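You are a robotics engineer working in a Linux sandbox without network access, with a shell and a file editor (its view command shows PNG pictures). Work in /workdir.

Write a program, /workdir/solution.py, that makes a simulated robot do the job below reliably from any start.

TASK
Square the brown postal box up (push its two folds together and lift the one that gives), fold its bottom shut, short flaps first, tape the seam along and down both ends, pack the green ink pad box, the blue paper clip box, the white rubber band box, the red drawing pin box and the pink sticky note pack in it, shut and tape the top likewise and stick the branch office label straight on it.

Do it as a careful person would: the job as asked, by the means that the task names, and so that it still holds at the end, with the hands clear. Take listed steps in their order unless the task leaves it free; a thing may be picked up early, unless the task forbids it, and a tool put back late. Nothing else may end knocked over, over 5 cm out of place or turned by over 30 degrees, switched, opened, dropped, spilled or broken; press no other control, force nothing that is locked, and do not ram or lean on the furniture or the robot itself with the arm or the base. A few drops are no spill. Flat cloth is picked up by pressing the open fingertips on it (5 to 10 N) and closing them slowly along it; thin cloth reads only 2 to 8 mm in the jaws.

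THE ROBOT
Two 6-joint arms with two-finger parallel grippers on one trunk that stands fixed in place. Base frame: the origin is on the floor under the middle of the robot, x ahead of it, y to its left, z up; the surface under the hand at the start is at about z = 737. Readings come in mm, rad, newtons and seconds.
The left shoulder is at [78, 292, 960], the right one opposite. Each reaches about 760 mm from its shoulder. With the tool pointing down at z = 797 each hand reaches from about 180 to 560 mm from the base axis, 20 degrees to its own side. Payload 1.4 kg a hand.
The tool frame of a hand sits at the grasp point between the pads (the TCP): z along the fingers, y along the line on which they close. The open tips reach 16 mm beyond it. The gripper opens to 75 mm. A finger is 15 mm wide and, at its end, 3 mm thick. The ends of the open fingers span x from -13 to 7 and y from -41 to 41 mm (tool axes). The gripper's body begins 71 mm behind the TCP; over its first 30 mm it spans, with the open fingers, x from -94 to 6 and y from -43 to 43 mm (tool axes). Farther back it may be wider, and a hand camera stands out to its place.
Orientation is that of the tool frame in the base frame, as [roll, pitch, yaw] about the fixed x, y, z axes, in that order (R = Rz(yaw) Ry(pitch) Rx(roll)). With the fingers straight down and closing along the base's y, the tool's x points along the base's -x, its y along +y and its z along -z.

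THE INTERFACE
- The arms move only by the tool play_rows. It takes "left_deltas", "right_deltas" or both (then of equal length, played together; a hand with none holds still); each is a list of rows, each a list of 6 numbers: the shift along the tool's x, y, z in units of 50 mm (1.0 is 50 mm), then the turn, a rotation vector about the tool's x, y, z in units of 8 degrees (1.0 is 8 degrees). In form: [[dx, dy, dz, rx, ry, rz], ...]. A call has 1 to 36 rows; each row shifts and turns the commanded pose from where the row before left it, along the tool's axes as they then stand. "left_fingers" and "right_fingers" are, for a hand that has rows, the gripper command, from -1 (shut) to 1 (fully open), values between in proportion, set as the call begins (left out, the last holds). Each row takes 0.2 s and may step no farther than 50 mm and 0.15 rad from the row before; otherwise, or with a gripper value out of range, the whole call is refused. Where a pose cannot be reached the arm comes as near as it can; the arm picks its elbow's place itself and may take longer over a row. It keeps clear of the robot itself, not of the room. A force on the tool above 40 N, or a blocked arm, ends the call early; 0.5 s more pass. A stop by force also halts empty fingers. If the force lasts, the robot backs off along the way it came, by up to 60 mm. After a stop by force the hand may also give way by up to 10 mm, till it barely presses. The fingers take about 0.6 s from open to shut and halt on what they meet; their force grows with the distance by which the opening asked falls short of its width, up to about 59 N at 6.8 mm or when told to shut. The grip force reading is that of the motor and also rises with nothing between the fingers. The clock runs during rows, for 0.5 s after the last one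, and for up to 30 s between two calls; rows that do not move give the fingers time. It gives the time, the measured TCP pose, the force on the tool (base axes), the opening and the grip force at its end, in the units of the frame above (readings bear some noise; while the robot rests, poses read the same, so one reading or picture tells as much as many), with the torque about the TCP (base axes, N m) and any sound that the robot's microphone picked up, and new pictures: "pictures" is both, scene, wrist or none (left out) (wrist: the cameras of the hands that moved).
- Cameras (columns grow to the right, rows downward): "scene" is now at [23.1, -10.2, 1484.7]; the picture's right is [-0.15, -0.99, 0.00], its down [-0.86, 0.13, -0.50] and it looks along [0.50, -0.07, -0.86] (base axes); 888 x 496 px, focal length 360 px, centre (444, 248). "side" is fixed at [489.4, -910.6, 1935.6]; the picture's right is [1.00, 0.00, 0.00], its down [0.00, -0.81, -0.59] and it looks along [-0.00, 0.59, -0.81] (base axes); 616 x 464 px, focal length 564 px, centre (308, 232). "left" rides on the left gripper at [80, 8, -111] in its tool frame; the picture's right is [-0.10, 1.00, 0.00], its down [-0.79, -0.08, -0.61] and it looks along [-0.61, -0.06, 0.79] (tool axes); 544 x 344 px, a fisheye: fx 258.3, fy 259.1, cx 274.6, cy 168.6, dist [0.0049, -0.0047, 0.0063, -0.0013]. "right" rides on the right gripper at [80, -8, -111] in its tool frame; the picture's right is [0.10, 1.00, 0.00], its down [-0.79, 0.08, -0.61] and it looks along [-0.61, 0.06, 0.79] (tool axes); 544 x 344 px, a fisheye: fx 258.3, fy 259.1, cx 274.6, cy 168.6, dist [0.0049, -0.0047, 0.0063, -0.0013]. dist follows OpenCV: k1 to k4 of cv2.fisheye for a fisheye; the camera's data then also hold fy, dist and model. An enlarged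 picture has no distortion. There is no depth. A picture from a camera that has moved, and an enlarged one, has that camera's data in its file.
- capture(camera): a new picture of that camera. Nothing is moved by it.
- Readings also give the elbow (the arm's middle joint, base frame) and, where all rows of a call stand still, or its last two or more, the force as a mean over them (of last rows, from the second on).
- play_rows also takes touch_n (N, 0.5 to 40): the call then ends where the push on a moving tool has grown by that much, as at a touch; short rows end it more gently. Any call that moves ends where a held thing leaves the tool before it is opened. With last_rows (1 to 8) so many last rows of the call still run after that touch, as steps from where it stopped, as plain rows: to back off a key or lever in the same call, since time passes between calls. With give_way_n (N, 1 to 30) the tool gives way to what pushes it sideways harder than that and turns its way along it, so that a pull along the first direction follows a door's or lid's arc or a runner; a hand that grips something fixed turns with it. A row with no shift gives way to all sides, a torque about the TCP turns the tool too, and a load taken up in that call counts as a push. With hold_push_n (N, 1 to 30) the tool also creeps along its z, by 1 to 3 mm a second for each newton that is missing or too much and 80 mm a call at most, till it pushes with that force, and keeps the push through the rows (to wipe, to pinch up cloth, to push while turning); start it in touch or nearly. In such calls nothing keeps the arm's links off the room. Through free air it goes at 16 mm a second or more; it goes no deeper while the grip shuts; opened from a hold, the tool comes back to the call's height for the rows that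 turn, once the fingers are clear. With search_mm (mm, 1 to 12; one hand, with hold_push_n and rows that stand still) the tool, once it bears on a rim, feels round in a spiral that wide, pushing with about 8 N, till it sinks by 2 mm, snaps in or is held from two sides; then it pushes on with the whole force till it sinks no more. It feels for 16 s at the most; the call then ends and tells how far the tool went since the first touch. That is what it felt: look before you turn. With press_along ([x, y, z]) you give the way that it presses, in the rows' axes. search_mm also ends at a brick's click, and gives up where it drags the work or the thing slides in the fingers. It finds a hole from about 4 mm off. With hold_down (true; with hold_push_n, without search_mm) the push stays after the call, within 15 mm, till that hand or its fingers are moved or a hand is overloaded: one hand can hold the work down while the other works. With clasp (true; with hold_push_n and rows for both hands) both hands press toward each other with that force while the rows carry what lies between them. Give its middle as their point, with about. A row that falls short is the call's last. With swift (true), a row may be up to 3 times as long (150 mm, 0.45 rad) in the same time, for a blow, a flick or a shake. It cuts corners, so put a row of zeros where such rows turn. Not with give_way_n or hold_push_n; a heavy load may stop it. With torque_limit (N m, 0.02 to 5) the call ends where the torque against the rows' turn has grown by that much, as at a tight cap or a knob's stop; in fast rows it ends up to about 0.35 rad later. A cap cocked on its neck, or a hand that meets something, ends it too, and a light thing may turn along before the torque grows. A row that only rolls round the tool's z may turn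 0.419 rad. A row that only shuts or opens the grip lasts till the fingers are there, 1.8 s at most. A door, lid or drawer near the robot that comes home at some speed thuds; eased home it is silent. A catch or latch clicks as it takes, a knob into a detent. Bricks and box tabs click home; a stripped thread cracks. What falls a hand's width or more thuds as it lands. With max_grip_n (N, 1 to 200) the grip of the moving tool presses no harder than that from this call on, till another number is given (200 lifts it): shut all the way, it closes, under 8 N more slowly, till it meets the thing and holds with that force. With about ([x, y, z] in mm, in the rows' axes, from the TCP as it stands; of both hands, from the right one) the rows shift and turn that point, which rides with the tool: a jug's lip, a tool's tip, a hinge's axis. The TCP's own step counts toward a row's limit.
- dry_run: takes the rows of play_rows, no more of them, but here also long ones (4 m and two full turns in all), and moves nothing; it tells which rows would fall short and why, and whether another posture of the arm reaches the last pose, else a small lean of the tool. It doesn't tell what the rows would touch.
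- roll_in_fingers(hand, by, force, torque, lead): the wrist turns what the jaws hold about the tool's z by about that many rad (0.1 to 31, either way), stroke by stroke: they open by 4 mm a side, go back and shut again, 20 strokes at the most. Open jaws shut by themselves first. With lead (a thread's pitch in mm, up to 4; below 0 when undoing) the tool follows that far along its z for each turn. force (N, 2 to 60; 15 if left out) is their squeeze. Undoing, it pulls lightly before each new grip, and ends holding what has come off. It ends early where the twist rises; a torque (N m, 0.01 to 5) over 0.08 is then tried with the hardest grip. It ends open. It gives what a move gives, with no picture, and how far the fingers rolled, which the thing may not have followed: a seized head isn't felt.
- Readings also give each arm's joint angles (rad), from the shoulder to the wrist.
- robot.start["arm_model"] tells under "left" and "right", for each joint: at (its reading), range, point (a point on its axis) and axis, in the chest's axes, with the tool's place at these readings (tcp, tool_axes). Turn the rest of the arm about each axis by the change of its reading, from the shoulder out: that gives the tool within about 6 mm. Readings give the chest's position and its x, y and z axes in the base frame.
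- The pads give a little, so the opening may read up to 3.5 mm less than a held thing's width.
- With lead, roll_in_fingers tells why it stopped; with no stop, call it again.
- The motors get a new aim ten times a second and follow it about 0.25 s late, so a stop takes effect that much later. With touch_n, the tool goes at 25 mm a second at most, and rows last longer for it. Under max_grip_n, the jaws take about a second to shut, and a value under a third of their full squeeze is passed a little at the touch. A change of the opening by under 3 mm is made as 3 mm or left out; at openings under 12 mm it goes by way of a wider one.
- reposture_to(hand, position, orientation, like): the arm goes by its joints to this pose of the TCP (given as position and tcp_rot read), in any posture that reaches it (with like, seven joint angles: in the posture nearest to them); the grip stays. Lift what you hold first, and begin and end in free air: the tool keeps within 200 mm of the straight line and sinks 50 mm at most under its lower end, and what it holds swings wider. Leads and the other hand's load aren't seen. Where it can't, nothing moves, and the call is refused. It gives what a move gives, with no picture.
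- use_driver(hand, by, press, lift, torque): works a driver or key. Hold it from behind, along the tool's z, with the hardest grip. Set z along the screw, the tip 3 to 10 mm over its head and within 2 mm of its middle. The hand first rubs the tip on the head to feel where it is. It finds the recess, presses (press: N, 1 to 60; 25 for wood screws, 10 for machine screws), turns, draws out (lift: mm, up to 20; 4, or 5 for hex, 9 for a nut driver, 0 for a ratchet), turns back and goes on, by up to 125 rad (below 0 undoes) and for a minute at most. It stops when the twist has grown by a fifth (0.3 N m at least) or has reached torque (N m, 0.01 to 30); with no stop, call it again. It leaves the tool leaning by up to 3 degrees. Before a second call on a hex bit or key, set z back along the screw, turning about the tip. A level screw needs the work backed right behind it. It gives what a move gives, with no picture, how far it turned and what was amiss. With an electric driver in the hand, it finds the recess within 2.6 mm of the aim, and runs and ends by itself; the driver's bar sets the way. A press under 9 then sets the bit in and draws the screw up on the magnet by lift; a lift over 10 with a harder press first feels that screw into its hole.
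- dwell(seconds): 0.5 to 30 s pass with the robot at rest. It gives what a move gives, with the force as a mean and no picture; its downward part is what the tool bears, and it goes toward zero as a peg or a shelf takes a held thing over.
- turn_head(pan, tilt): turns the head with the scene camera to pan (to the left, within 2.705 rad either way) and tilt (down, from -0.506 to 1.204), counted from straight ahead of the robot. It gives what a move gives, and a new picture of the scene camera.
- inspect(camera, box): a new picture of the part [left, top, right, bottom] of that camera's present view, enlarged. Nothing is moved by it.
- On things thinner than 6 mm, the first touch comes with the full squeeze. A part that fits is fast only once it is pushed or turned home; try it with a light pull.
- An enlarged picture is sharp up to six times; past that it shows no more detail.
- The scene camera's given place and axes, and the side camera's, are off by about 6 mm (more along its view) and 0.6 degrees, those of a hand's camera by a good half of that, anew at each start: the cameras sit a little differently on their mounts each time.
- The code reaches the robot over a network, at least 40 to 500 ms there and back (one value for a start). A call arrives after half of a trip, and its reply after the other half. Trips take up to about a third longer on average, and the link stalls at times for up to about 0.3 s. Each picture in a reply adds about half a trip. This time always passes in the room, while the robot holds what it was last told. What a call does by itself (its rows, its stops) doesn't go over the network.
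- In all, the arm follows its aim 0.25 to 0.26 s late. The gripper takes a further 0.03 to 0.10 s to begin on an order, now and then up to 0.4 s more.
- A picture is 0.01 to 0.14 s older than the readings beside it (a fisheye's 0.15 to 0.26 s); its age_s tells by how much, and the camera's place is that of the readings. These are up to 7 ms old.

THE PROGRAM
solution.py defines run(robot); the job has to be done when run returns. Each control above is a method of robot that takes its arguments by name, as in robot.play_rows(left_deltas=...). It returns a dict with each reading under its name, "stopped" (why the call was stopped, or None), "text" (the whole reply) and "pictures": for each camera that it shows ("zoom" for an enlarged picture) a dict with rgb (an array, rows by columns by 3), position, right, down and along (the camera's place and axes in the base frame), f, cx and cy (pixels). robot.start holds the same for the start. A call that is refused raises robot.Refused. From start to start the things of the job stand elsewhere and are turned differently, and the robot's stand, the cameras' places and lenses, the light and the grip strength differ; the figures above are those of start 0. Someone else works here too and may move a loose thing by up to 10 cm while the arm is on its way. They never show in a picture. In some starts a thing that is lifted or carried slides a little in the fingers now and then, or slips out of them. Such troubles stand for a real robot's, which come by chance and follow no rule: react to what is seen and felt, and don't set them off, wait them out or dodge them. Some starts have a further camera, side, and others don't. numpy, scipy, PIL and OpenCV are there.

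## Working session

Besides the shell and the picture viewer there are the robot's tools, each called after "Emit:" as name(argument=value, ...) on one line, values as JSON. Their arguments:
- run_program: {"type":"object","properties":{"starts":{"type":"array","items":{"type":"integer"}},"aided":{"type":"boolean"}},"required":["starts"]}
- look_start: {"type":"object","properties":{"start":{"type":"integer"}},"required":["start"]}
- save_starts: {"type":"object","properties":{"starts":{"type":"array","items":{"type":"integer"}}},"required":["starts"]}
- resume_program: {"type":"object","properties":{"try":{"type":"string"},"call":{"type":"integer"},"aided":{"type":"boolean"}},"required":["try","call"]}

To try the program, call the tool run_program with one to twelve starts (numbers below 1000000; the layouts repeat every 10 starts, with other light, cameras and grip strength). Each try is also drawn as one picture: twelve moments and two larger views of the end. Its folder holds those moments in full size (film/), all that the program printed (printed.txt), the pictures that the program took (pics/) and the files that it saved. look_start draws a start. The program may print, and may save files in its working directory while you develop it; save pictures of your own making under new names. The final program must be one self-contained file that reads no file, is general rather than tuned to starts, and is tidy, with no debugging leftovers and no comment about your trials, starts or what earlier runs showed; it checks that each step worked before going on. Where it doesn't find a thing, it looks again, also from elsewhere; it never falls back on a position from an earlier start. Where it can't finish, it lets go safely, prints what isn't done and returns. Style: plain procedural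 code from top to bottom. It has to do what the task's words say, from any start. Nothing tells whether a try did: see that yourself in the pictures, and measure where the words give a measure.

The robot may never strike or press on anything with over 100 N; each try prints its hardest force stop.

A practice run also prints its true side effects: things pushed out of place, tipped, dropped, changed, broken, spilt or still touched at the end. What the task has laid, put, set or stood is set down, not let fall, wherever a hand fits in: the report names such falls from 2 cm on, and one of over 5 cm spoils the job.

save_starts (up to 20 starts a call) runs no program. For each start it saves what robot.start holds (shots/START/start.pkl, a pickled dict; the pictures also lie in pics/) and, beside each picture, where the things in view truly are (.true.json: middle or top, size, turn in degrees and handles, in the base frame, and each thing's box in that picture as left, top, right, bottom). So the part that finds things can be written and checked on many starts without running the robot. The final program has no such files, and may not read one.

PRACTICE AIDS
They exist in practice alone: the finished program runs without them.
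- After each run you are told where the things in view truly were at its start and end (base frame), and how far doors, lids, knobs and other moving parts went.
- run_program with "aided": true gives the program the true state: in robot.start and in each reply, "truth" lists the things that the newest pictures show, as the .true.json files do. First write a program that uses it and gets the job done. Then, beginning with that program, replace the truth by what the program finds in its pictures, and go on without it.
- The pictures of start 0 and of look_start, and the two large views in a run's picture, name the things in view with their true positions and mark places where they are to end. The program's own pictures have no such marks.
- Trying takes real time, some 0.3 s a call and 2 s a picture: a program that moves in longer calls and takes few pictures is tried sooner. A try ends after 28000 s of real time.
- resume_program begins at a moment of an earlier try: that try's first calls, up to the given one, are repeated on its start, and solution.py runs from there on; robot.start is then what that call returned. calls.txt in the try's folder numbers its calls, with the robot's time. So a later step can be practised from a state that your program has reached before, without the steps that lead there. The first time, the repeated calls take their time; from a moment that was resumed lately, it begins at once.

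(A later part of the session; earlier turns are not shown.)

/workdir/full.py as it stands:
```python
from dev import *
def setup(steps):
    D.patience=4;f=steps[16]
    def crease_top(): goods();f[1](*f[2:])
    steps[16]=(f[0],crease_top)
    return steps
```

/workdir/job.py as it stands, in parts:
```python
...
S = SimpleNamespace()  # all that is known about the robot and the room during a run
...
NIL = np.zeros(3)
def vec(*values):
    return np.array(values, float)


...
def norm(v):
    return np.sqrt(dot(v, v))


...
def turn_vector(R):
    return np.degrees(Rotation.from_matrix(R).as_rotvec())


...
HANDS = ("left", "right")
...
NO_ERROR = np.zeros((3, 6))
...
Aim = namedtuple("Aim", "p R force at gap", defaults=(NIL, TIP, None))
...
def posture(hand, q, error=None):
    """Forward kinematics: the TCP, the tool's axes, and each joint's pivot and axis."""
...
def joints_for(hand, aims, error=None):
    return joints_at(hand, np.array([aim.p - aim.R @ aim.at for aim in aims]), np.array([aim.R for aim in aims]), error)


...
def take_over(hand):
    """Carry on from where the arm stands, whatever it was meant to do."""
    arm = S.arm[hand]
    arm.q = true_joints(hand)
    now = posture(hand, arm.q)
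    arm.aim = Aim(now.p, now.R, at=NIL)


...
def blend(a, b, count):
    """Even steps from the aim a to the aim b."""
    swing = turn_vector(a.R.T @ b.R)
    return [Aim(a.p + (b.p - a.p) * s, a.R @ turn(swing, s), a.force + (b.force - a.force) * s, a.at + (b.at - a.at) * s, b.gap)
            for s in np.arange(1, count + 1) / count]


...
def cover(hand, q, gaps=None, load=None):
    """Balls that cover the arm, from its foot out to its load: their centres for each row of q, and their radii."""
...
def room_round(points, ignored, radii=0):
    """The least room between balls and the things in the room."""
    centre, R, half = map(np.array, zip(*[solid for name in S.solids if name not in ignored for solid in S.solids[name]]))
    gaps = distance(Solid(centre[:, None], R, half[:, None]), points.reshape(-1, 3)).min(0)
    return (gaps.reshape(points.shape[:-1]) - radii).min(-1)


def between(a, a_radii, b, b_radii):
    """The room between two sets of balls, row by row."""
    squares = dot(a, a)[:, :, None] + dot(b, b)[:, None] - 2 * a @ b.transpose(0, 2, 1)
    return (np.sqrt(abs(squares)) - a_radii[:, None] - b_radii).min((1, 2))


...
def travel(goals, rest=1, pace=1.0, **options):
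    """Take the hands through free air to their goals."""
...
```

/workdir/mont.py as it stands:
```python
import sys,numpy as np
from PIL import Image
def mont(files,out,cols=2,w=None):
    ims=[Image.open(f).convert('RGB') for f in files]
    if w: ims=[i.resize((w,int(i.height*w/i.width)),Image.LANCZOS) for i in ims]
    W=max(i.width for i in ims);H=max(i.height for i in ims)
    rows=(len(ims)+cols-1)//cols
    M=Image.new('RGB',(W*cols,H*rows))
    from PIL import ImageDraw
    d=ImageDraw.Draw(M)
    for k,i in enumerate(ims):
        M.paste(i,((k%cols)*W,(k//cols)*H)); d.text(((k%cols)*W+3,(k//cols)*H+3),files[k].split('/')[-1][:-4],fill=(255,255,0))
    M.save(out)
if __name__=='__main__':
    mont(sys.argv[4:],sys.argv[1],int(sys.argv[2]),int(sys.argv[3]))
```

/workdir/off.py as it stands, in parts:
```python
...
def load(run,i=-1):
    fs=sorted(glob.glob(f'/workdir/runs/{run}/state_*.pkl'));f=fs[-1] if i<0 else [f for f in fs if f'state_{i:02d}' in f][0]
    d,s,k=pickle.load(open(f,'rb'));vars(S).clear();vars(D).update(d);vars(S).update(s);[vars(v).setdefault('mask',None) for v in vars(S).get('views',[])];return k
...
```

```bash
cd /workdir; sed -n '/== 23/,/^516/p' runs/105_start103/out.txt | cut -c1-200; grep -h style runs/105*/out.txt runs/102*/out.txt; R=runs/105_start103; python3 mont.py v/a.png 3 500 $R/49*_trouble.png $R/516_trouble.png runs/105_start108/591_label.png; grep leg runs/105_start104/out.txt | sed -n 3,4p | cut -c1-250
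```

```text
== 23 stick_label call 479 t 1217.9
   find branc [ 408.1 -366.9  748.    -9.9] m 0.75 q 0.42
   box [488  71  62  90  90  90  90  90] moved [0 0 0] q 0.28  484    true [-0.9  4.2  0.1] yaw+0.1 w=89 bb=90 lb=89 bt=90 ft=90 lt=90 rt=90
   style ((35, -90), np.float64(51.99999999999999), np.float64(23.999999999999975), np.float64(-90.0))
   find branc [ 408.1 -366.4  745.7  -10.2] m 0.76 q 0.45
   stays [-2.9 -1.7  1.8 -0.2] q 0.49
491 STOPPED stopped in row 2 (right hand): the force on the tool passed its limit at 49 N (the readings are from after the stop); the commanded pose is now the measured one
Trouble with sticking the label on: stopped in row 2 (right hand): the force on the tool passed its limit at 49 N (the readings are from after the stop); the commanded pose is now the measured one.
492   in stick_label lay_label take_label fingers play
493 trouble [-1.   4.2  0.3] yaw+0.1 w=89 lb=89 bt=90 ft=90 lt=90 | 
   find branc [ 416.4 -370.3  746.4   -9.7] m 0.79 q 0.51
   box [488  71  62  90  90  90  90  90] moved [0 0 0] q 0.29  499    true [-0.9  4.1  0.1] yaw+0.1 w=89 bb=90 lb=89 bt=90 ft=90 lt=90 rt=90
   style ((35, -90), np.float64(51.99999999999999), np.float64(23.999999999999975), np.float64(-90.0))
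   find branc [ 415.8 -370.   744.8   -9.6] m 0.78 q 0.48
   stays [-3.1 -1.4  2.7 -0.5] q 0.53
510 TEXT ['left hand out of reach, approached as far as the arm can: row 12 (row 12: the arm would meet the other arm; short by 7.0 mm and 0.017 rad)']
512 TEXT ['left hand out of reach, approached as far as the arm can: row 1 (row 1: the arm would meet the other arm; short by 16.0 mm and 0.07 rad)']
514 TEXT ['left hand out of reach, approached as far as the arm can: row 1 (row 1: the arm would meet the other arm; short by 15.0 mm and 0.052 rad)']
Trouble with sticking the label on: an arm did not follow its aim.
515   in stick_label lay_label look_at look_from travel play
516 trouble [-0.9  4.1  0.2] yaw+0.1 w=89 fb=90 lb=89 bt=90 ft=90 lt=90 rt=90 | 
   style ((-70, 90), np.float64(52.00000000000001), np.float64(52.00000000000001), np.float64(90.0))
   style ((35, -90), np.float64(51.99999999999999), np.float64(23.999999999999975), np.float64(-90.0))
   style ((35, -90), np.float64(51.99999999999999), np.float64(23.999999999999975), np.float64(-90.0))
   style ((28, -90), np.float64(23.999999999999975), np.float64(23.999999999999975), np.float64(-90.0))
   style ((-49, 90), np.float64(34.00000000000001), np.float64(34.00000000000001), np.float64(90.0))
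   style ((-49, 90), np.float64(51.99999999999999), np.float64(34.00000000000001), np.float64(90.0))
   style ((-70, 90), np.float64(52.00000000000001), np.float64(34.000000000000014), np.float64(90.00000000000001))
   style ((-28, 90), np.float64(23.999999999999975), np.float64(23.999999999999975), np.float64(90.0))
   style ((-35, 90), np.float64(34.00000000000001), np.float64(43.999999999999986), np.float64(90.00000000000001))
   style ((-56, 90), np.float64(51.99999999999999), np.float64(51.99999999999999), np.float64(90.0))
   leg [ -1.  -1. -14.] rsnapr   leg [ 3. -2. -2.] r   leg [ 2. -2. -2.] rrr440 half [ 1.8 -3.8  1. ] yaw+0.3 w=89 fb=90 lb=89 bt=90 ft=90 lt=90 | l[-5  6 -4]F[  1  -1 -23] r[ 2  1 -2]F[-1  0 -6] roller 2 9 12 lean 6 tilt 90 gap 21.8
   leg [-2. -5. -0.]    leg [-4. -3.  1.] snap   leg [-1. -2. -7.] 449 taped [ 1.7 -3.7  1.2] yaw+0.2 w=89 fb=90 lb=89 bt=90 ft=90 lt=90 rt=90 | l[ 6 -1  4]F[  0   0 -18] roller 15 186 -40 lean 23 tilt 95 gap 22.0
```

View /workdir/v/a.png

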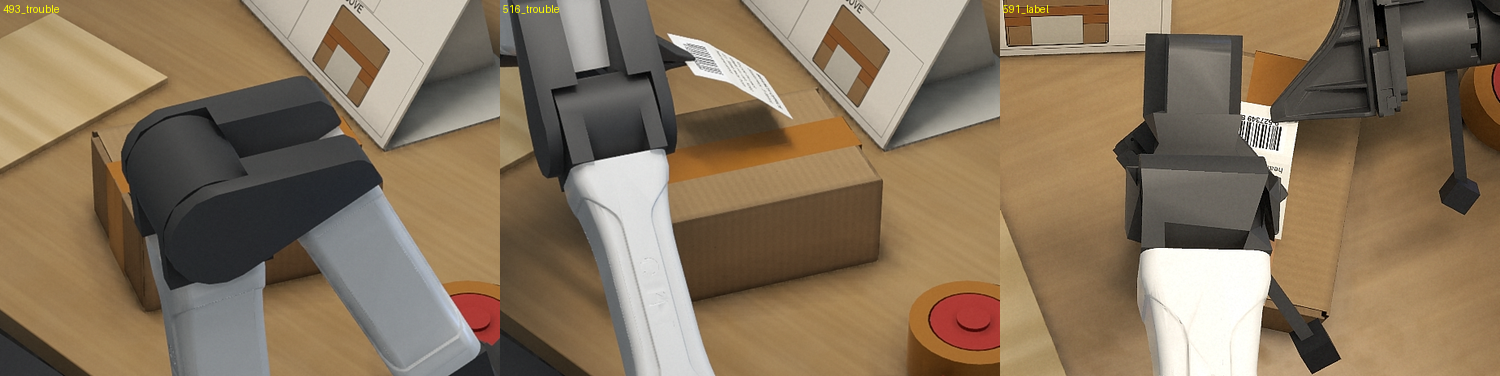

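```bash
cd /workdir; cat > exp.py <<'EOF'
from dev import *
def probe():
    rng=np.random.default_rng(1);out=[]
    for h in HANDS: S.arm[h].error=NO_ERROR;take_over(h)
    travel({h:Aim(p.p,p.R,at=NIL) for h in HANDS for p in [posture(h,vec(0,5,90,30,90,0))]})
    t0=time.time()
    while len(out)<700 and time.time()-t0<600:
        q={h:rng.uniform([10,-20,50,-50,35,-100],[75,45,140,80,145,100],(100,6)) for h in HANDS};c={h:cover(h,q[h],[75]) for h in HANDS}
        d=between(*c['left'],*c['right']);ok=(d>0)&(d<55)
        for h in HANDS: ok&=room_round(c[h][0][:,4:],('card',),c[h][1][4:])>30
        if not ok.any(): continue
        q={h:q[h][ok][0] for h in HANDS};rows={}
        for h in HANDS:
            a=S.arm[h].sent;rows[h+'_deltas']=[]
            for qq in (q[h]-vec(20,0,0,0,0,0),q[h]):
                P=posture(h,qq);rows[h+'_deltas'].append(np.r_[(P.p-a.p)@a.R/50,turn_vector(a.R.T@P.R)/8].tolist());a=P
        try: t=S.robot.r.dry_run(**rows)['text']
        except S.robot.Refused as e: t='REF'+str(e)
        out.append((q,t))
    pickle.dump(out,open('probe.pkl','wb'));print(len(out))
    for o in out[:4]: print(o[1][:300])
def setup(steps): return [('probe',probe)]
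EOF
```

```text
(no output)
```

Emit:
run_program(starts=[24], aided=true)

```text
start 24: the program ran to its end; ended at 167 s after 701 calls; force stops 0; side effects: none; picture: runs/106_start24/film.png
truly, at the start (base frame, mm): brown postal box middle [543.0, 242.0, 744.0], turned -80.0 degrees; green ink pad box middle [467.0, 529.0, 761.0], turned -76.0 degrees; brown postal box inside top [504.0, 236.0, 820.0], turned -80.0 degrees; blue paper clip box middle [360.0, 503.0, 763.0], turned -76.0 degrees; white rubber band box middle [555.0, 457.0, 765.0], turned -76.0 degrees; red drawing pin box middle [378.0, 414.0, 764.0], turned -76.0 degrees; pink sticky note pack middle [463.0, 435.0, 766.0], turned -76.0 degrees; branch office label middle [691.0, -253.0, 817.0], turned -83.0 degrees; brown postal box back bottom flap middle [485.0, 80.0, 753.0], turned to 0.0 degrees (shut 90.0, open 0.0); goods board middle [457.0, 480.0, 746.0], turned -76.0 degrees; brown postal box left bottom flap middle [459.0, 264.0, 750.0], turned to 0.0 degrees (shut 90.0, open 0.0); brown postal box front bottom flap middle [460.0, 228.0, 744.0], turned to 0.0 degrees (shut 90.0, open 0.0); brown postal box back wall middle [568.0, 94.0, 753.0], turned to 178.0 degrees (shut 90.0, open 0.0); brown postal box left wall middle [537.0, 277.0, 750.0], turned to 2.0 degrees (shut 90.0, open 0.0); red tape gun middle [603.0, -110.0, 771.0], turned 15.0 degrees
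truly, at the end (base frame, mm): brown postal box middle [543.0, 242.0, 744.0], turned -80.0 degrees; green ink pad box middle [467.0, 529.0, 761.0], turned -76.0 degrees; brown postal box inside top [504.0, 236.0, 820.0], turned -80.0 degrees; blue paper clip box middle [360.0, 503.0, 763.0], turned -76.0 degrees; white rubber band box middle [555.0, 457.0, 765.0], turned -76.0 degrees; red drawing pin box middle [378.0, 414.0, 764.0], turned -76.0 degrees; pink sticky note pack middle [463.0, 435.0, 766.0], turned -76.0 degrees; branch office label middle [691.0, -253.0, 817.0], turned -83.0 degrees; brown postal box left wall middle [537.0, 277.0, 750.0], turned to 2.0 degrees (shut 90.0, open 0.0); brown postal box left bottom flap middle [459.0, 264.0, 750.0], turned to 0.0 degrees (shut 90.0, open 0.0); brown postal box left top flap middle [616.0, 290.0, 750.0], turned to 0.0 degrees (shut 90.0, open 0.0); brown postal box front bottom flap middle [460.0, 228.0, 744.0], turned to 0.0 degrees (shut 90.0, open 0.0); brown postal box front top flap middle [626.0, 256.0, 744.0], turned to 0.0 degrees (shut 90.0, open 0.0); label feeder middle [717.0, -250.0, 779.0], turned -83.0 degrees; red tape gun middle [603.0, -110.0, 771.0], turned 15.0 degrees; goods board middle [457.0, 480.0, 746.0], turned -76.0 degrees
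truly, parts that move: brown postal box back bottom flap turns from 90 (shut) to 0 (open) degrees: 0 at the start, 0 to 0 on the way, 0 at the end; brown postal box left bottom flap turns from 90 (shut) to 0 (open) degrees: 0 at the start, 0 to 0 on the way, 0 at the end; brown postal box front bottom flap turns from 90 (shut) to 0 (open) degrees: 0 at the start, 0 to 0 on the way, 0 at the end; brown postal box back wall turns from 90 (shut) to 0 (open) degrees: 178 at the start, 178 to 178 on the way, 178 at the end; brown postal box left wall turns from 90 (shut) to 0 (open) degrees: 2 at the start, 2 to 2 on the way, 2 at the end; brown postal box left top flap turns from 90 (shut) to 0 (open) degrees: 0 at the start, 0 to 0 on the way, 0 at the end; brown postal box front top flap turns from 90 (shut) to 0 (open) degrees: 0 at the start, 0 to 0 on the way, 0 at the end
```

```bash
cd /workdir; cat runs/106*/out.txt | cut -c1-320
```

```text
== 0 probe call 0 t 0.0
700
left hand would fall short: row 2 (row 2: the arm would meet the other arm; short by 36.0 mm and 0.087 rad; another posture of the arm reaches the last pose)
right hand would fall short: row 2 (row 2: the arm would meet the other arm; short by 56.0 mm and 0.122 rad; another posture of the arm reache
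every row is in reach
every row is in reach
every row is in reach
== end call 1 t 3.3
```

```bash
cd /workdir; cp full.py exp.py; cat > t.py <<'EOF'
from off import *
import collections
load('106_start24')
out=pickle.load(open('runs/106_start24/probe.pkl','rb'))
names=['base']*3+['upper']*3+['elbow']+['fore']*4+['wrist','link','knuckle']+['body']*4+['motor']+['stalk']*3+['cam']+['finger']*20
T=collections.defaultdict(list)
for q,t in out:
    if 'row 1' in t or ('in reach' not in t and 'other arm' not in t): continue
    (a,ra),(b,rb)=[cover(h,q[h][None],[75]) for h in HANDS]
    d=norm(a[0][:,None]-b[0])-ra[:,None]-rb;i,j=np.unravel_index(d.argmin(),d.shape)
    T[tuple(sorted((names[i],names[j])))].append((int(d.min()),'other arm' in t))
for k,v in sorted(T.items(),key=lambda kv:-len(kv[1])):
    hit=sorted(d for d,h in v if h);ok=sorted(d for d,h in v if not h)
    if len(v)>3 or hit: print(k,len(v),'hit',hit[-5:],'ok',ok[:4])
EOF
python3 t.py
```

```text
('finger', 'fore') 117 hit [28, 32, 45, 45, 49] ok [0, 3, 3, 7]
('finger', 'wrist') 68 hit [24, 27, 34, 44, 54] ok [0, 5, 5, 9]
('finger', 'finger') 51 hit [7, 23, 34] ok [0, 2, 4, 6]
('cam', 'finger') 46 hit [6, 20] ok [0, 5, 7, 7]
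('cam', 'fore') 42 hit [24, 28, 38, 38, 45] ok [0, 1, 3, 3]
('body', 'finger') 42 hit [3, 6, 11, 29, 42] ok [0, 3, 5, 11]
('body', 'cam') 34 hit [9, 16, 16, 23, 34] ok [2, 5, 7, 9]
('cam', 'wrist') 30 hit [7, 8, 17, 29, 48] ok [1, 5, 6, 9]
('body', 'fore') 26 hit [26, 27, 30, 30, 42] ok [7, 11, 14, 17]
('finger', 'knuckle') 24 hit [15, 23, 25, 30, 49] ok [13, 14, 18, 22]
('elbow', 'finger') 18 hit [14, 23, 26, 35, 36] ok [6, 16, 25, 26]
('finger', 'upper') 15 hit [25] ok [22, 33, 34, 35]
('fore', 'wrist') 14 hit [15, 24, 27, 45] ok [0, 12, 15, 23]
('cam', 'link') 14 hit [8, 8, 17, 24, 27] ok [5, 7, 29, 38]
('finger', 'link') 13 hit [1, 2, 27, 44] ok [17, 24, 24, 37]
('body', 'body') 13 hit [14, 16, 20, 41] ok [11, 13, 17, 24]
('knuckle', 'wrist') 13 hit [5, 18, 18, 19, 22] ok [4, 4, 22, 31]
('body', 'wrist') 11 hit [0, 11, 26, 30, 41] ok [4, 19, 21, 24]
('cam', 'cam') 10 hit [] ok [1, 9, 11, 19]
('cam', 'elbow') 9 hit [0, 2, 13, 15, 32] ok [31, 43, 45, 47]
('wrist', 'wrist') 8 hit [18] ok [0, 9, 20, 27]
('cam', 'knuckle') 8 hit [23, 25] ok [43, 47, 48, 49]
('fore', 'knuckle') 8 hit [14, 14, 24, 31, 51] ok [29]
('link', 'wrist') 6 hit [7, 35, 42, 49] ok [24, 49]
('body', 'link') 5 hit [35, 47, 49] ok [21, 45]
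('finger', 'stalk') 5 hit [9] ok [0, 1, 12, 26]
('base', 'finger') 4 hit [] ok [5, 26, 34, 44]
('body', 'upper') 4 hit [] ok [33, 36, 41, 52]
('finger', 'motor') 2 hit [5, 13] ok []
('fore', 'link') 2 hit [1, 20] ok []
('elbow', 'knuckle') 2 hit [31] ok [53]
('knuckle', 'knuckle') 1 hit [23] ok []
('body', 'stalk') 1 hit [10] ok []
```

```bash
cd /workdir; cat > t.py <<'EOF'
from off import *
import collections
load('106_start24')
out=pickle.load(open('runs/106_start24/probe.pkl','rb'))
names=['base']*3+['upper']*3+['elbow']+['fore']*4+['wrist','link','knuckle']+['body']*4+['motor']+['stalk']*3+['cam']+['finger']*20
G=sorted(set(names));gi=np.array([G.index(n) for n in names]);F=[];y=[]
for q,t in out:
    if 'row 1' in t or ('in reach' not in t and 'other arm' not in t): continue
    c=[]
    for h in HANDS:
        A,B=[Aim(P.p,P.R,at=NIL) for P in (posture(h,q[h]-vec(20,0,0,0,0,0)),posture(h,q[h]))]
        c.append(cover(h,joints_for(h,blend(A,B,12))[0],[75]))
    (a,ra),(b,rb)=c;d=(norm(a[:,:,None]-b[:,None])-ra[:,None]-rb).min(0)
    F.append([[d[gi==i][:,gi==j].min() for j in range(len(G))] for i in range(len(G))]);y.append('other arm' in t)
F=np.array(F);y=np.array(y);m=F.min((1,2))
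print([(k,int(y[(m>=k)&(m<k+5)].sum()),int(((m>=k)&(m<k+5)).sum())) for k in range(-10,55,5)])
def loss(e):
    m=(F-e[:,None]-e).min((1,2));return np.log1p(np.exp(np.clip(np.where(y,m,-m)/3,-30,4))).sum()+(e**2).sum()/400
e=np.zeros(len(G))
for _ in range(6):
    for i in range(len(G)): e[i]=min(range(-20,30),key=lambda v:loss(np.r_[e[:i],v,e[i+1:]]))
print(dict(zip(G,e.tolist())));m=(F-e[:,None]-e).min((1,2))
print([(k,int(y[(m>=k)&(m<k+5)].sum()),int(((m>=k)&(m<k+5)).sum())) for k in range(-20,45,5)])
EOF
python3 t.py
```

```text
[(-10, 8, 10), (-5, 2, 5), (0, 30, 53), (5, 32, 69), (10, 24, 50), (15, 20, 56), (20, 16, 58), (25, 12, 67), (30, 7, 60), (35, 7, 51), (40, 5, 46), (45, 9, 72), (50, 1, 63)]
{'base': -2.0, 'body': -10.0, 'cam': -14.0, 'elbow': 29.0, 'finger': -2.0, 'fore': 16.0, 'knuckle': 0.0, 'link': 29.0, 'motor': 25.0, 'stalk': 3.0, 'upper': 0.0, 'wrist': -7.0}
[(-20, 12, 15), (-15, 17, 22), (-10, 32, 41), (-5, 23, 51), (0, 23, 56), (5, 14, 47), (10, 8, 40), (15, 8, 47), (20, 4, 54), (25, 5, 47), (30, 4, 57), (35, 1, 54), (40, 1, 38)]
```

```bash
cd /workdir; cat > t.py <<'EOF'
from off import *
import collections
load('106_start24')
out=pickle.load(open('runs/106_start24/probe.pkl','rb'))
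print(collections.Counter((t.count('other arm'),'row 1' in t) for q,t in out))
names=['base']*3+['upper']*3+['elbow']+['fore']*4+['wrist','link','knuckle']+['body']*4+['motor']+['stalk']*3+['cam']+['finger']*20
k=0
for q,t in out:
    if 'row 1' in t or 'other arm' not in t: continue
    sh={h:re.search(h+r' hand would.*?short by ([\d.]+) mm and ([\d.]+)',t) for h in HANDS};c=[];fr=[];L=[]
    for h in HANDS:
        A,B=[Aim(P.p,P.R,at=NIL) for P in (posture(h,q[h]-vec(20,0,0,0,0,0)),posture(h,q[h]))]
        c.append(cover(h,joints_for(h,blend(A,B,20))[0],[75]));fr.append(float(sh[h][1])/norm(A.p-B.p) if sh[h] else 0)
    (a,ra),(b,rb)=c;d=(norm(a[:,:,None]-b[:,None])-ra[:,None]-rb)
    if d.min()>22 and k<30:
        k+=1;r,i,j=np.unravel_index(d.argmin(),d.shape);print(np.round(fr,2),int(d.min()),r,names[i],names[j],[int(d[:,s][:,:,u].min()) for s in (slice(3,14),slice(14,None)) for u in (slice(3,14),slice(14,None))])
EOF
python3 t.py
```

```text
Counter({(0, False): 497, (2, False): 111, (1, False): 70, (2, True): 20, (1, True): 1, (0, True): 1})
[0.3 0.3] 27 19 wrist finger [144, 27, 138, 33]
[0.1 0.1] 23 19 knuckle knuckle [23, 32, 57, 32]
[0.  0.5] 34 19 wrist finger [108, 34, 125, 81]
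[0.1 0.1] 45 19 fore wrist [45, 56, 88, 65]
[0.1 0.1] 25 19 finger knuckle [48, 107, 25, 47]
[0.3 0. ] 36 19 elbow finger [137, 36, 342, 278]
[0.3 0.4] 26 19 elbow finger [103, 26, 277, 212]
[0.1 0. ] 49 19 finger knuckle [159, 149, 49, 50]
[0.  0.2] 23 19 body cam [154, 59, 137, 23]
[0.5 0. ] 38 13 cam knuckle [55, 123, 38, 43]
[0.1 0. ] 44 19 finger wrist [79, 152, 44, 45]
[0.  0.1] 30 19 finger knuckle [161, 190, 30, 38]
[0.1 0. ] 45 19 finger fore [122, 220, 45, 205]
[0.2 0.3] 27 19 link cam [49, 27, 132, 43]
[0.5 0.5] 37 8 cam finger [42, 47, 86, 37]
[0.1 0.1] 32 19 fore finger [154, 32, 214, 159]
[0.  0.1] 27 19 body fore [97, 238, 27, 116]
[0.1 0.2] 23 19 knuckle cam [42, 23, 138, 36]
[0.3 0.3] 23 19 finger knuckle [77, 47, 23, 38]
[0.1 0. ] 24 19 finger fore [144, 378, 24, 264]
[0.1 0. ] 24 19 link cam [116, 24, 112, 54]
[0. 0.] 45 19 fore cam [129, 45, 221, 150]
[0.  0.1] 54 19 wrist finger [130, 54, 203, 77]
[0.  0.2] 41 19 wrist body [50, 41, 116, 71]
[0. 0.] 31 19 knuckle fore [31, 194, 53, 186]
[0.1 0.1] 27 19 link finger [100, 27, 102, 44]
[0.1 0. ] 44 19 finger link [88, 176, 44, 71]
[0.2 0.2] 26 19 fore body [78, 26, 257, 183]
[0.  0.2] 38 19 fore cam [125, 38, 181, 141]
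[0.1 0. ] 45 19 finger fore [197, 332, 45, 234]
```

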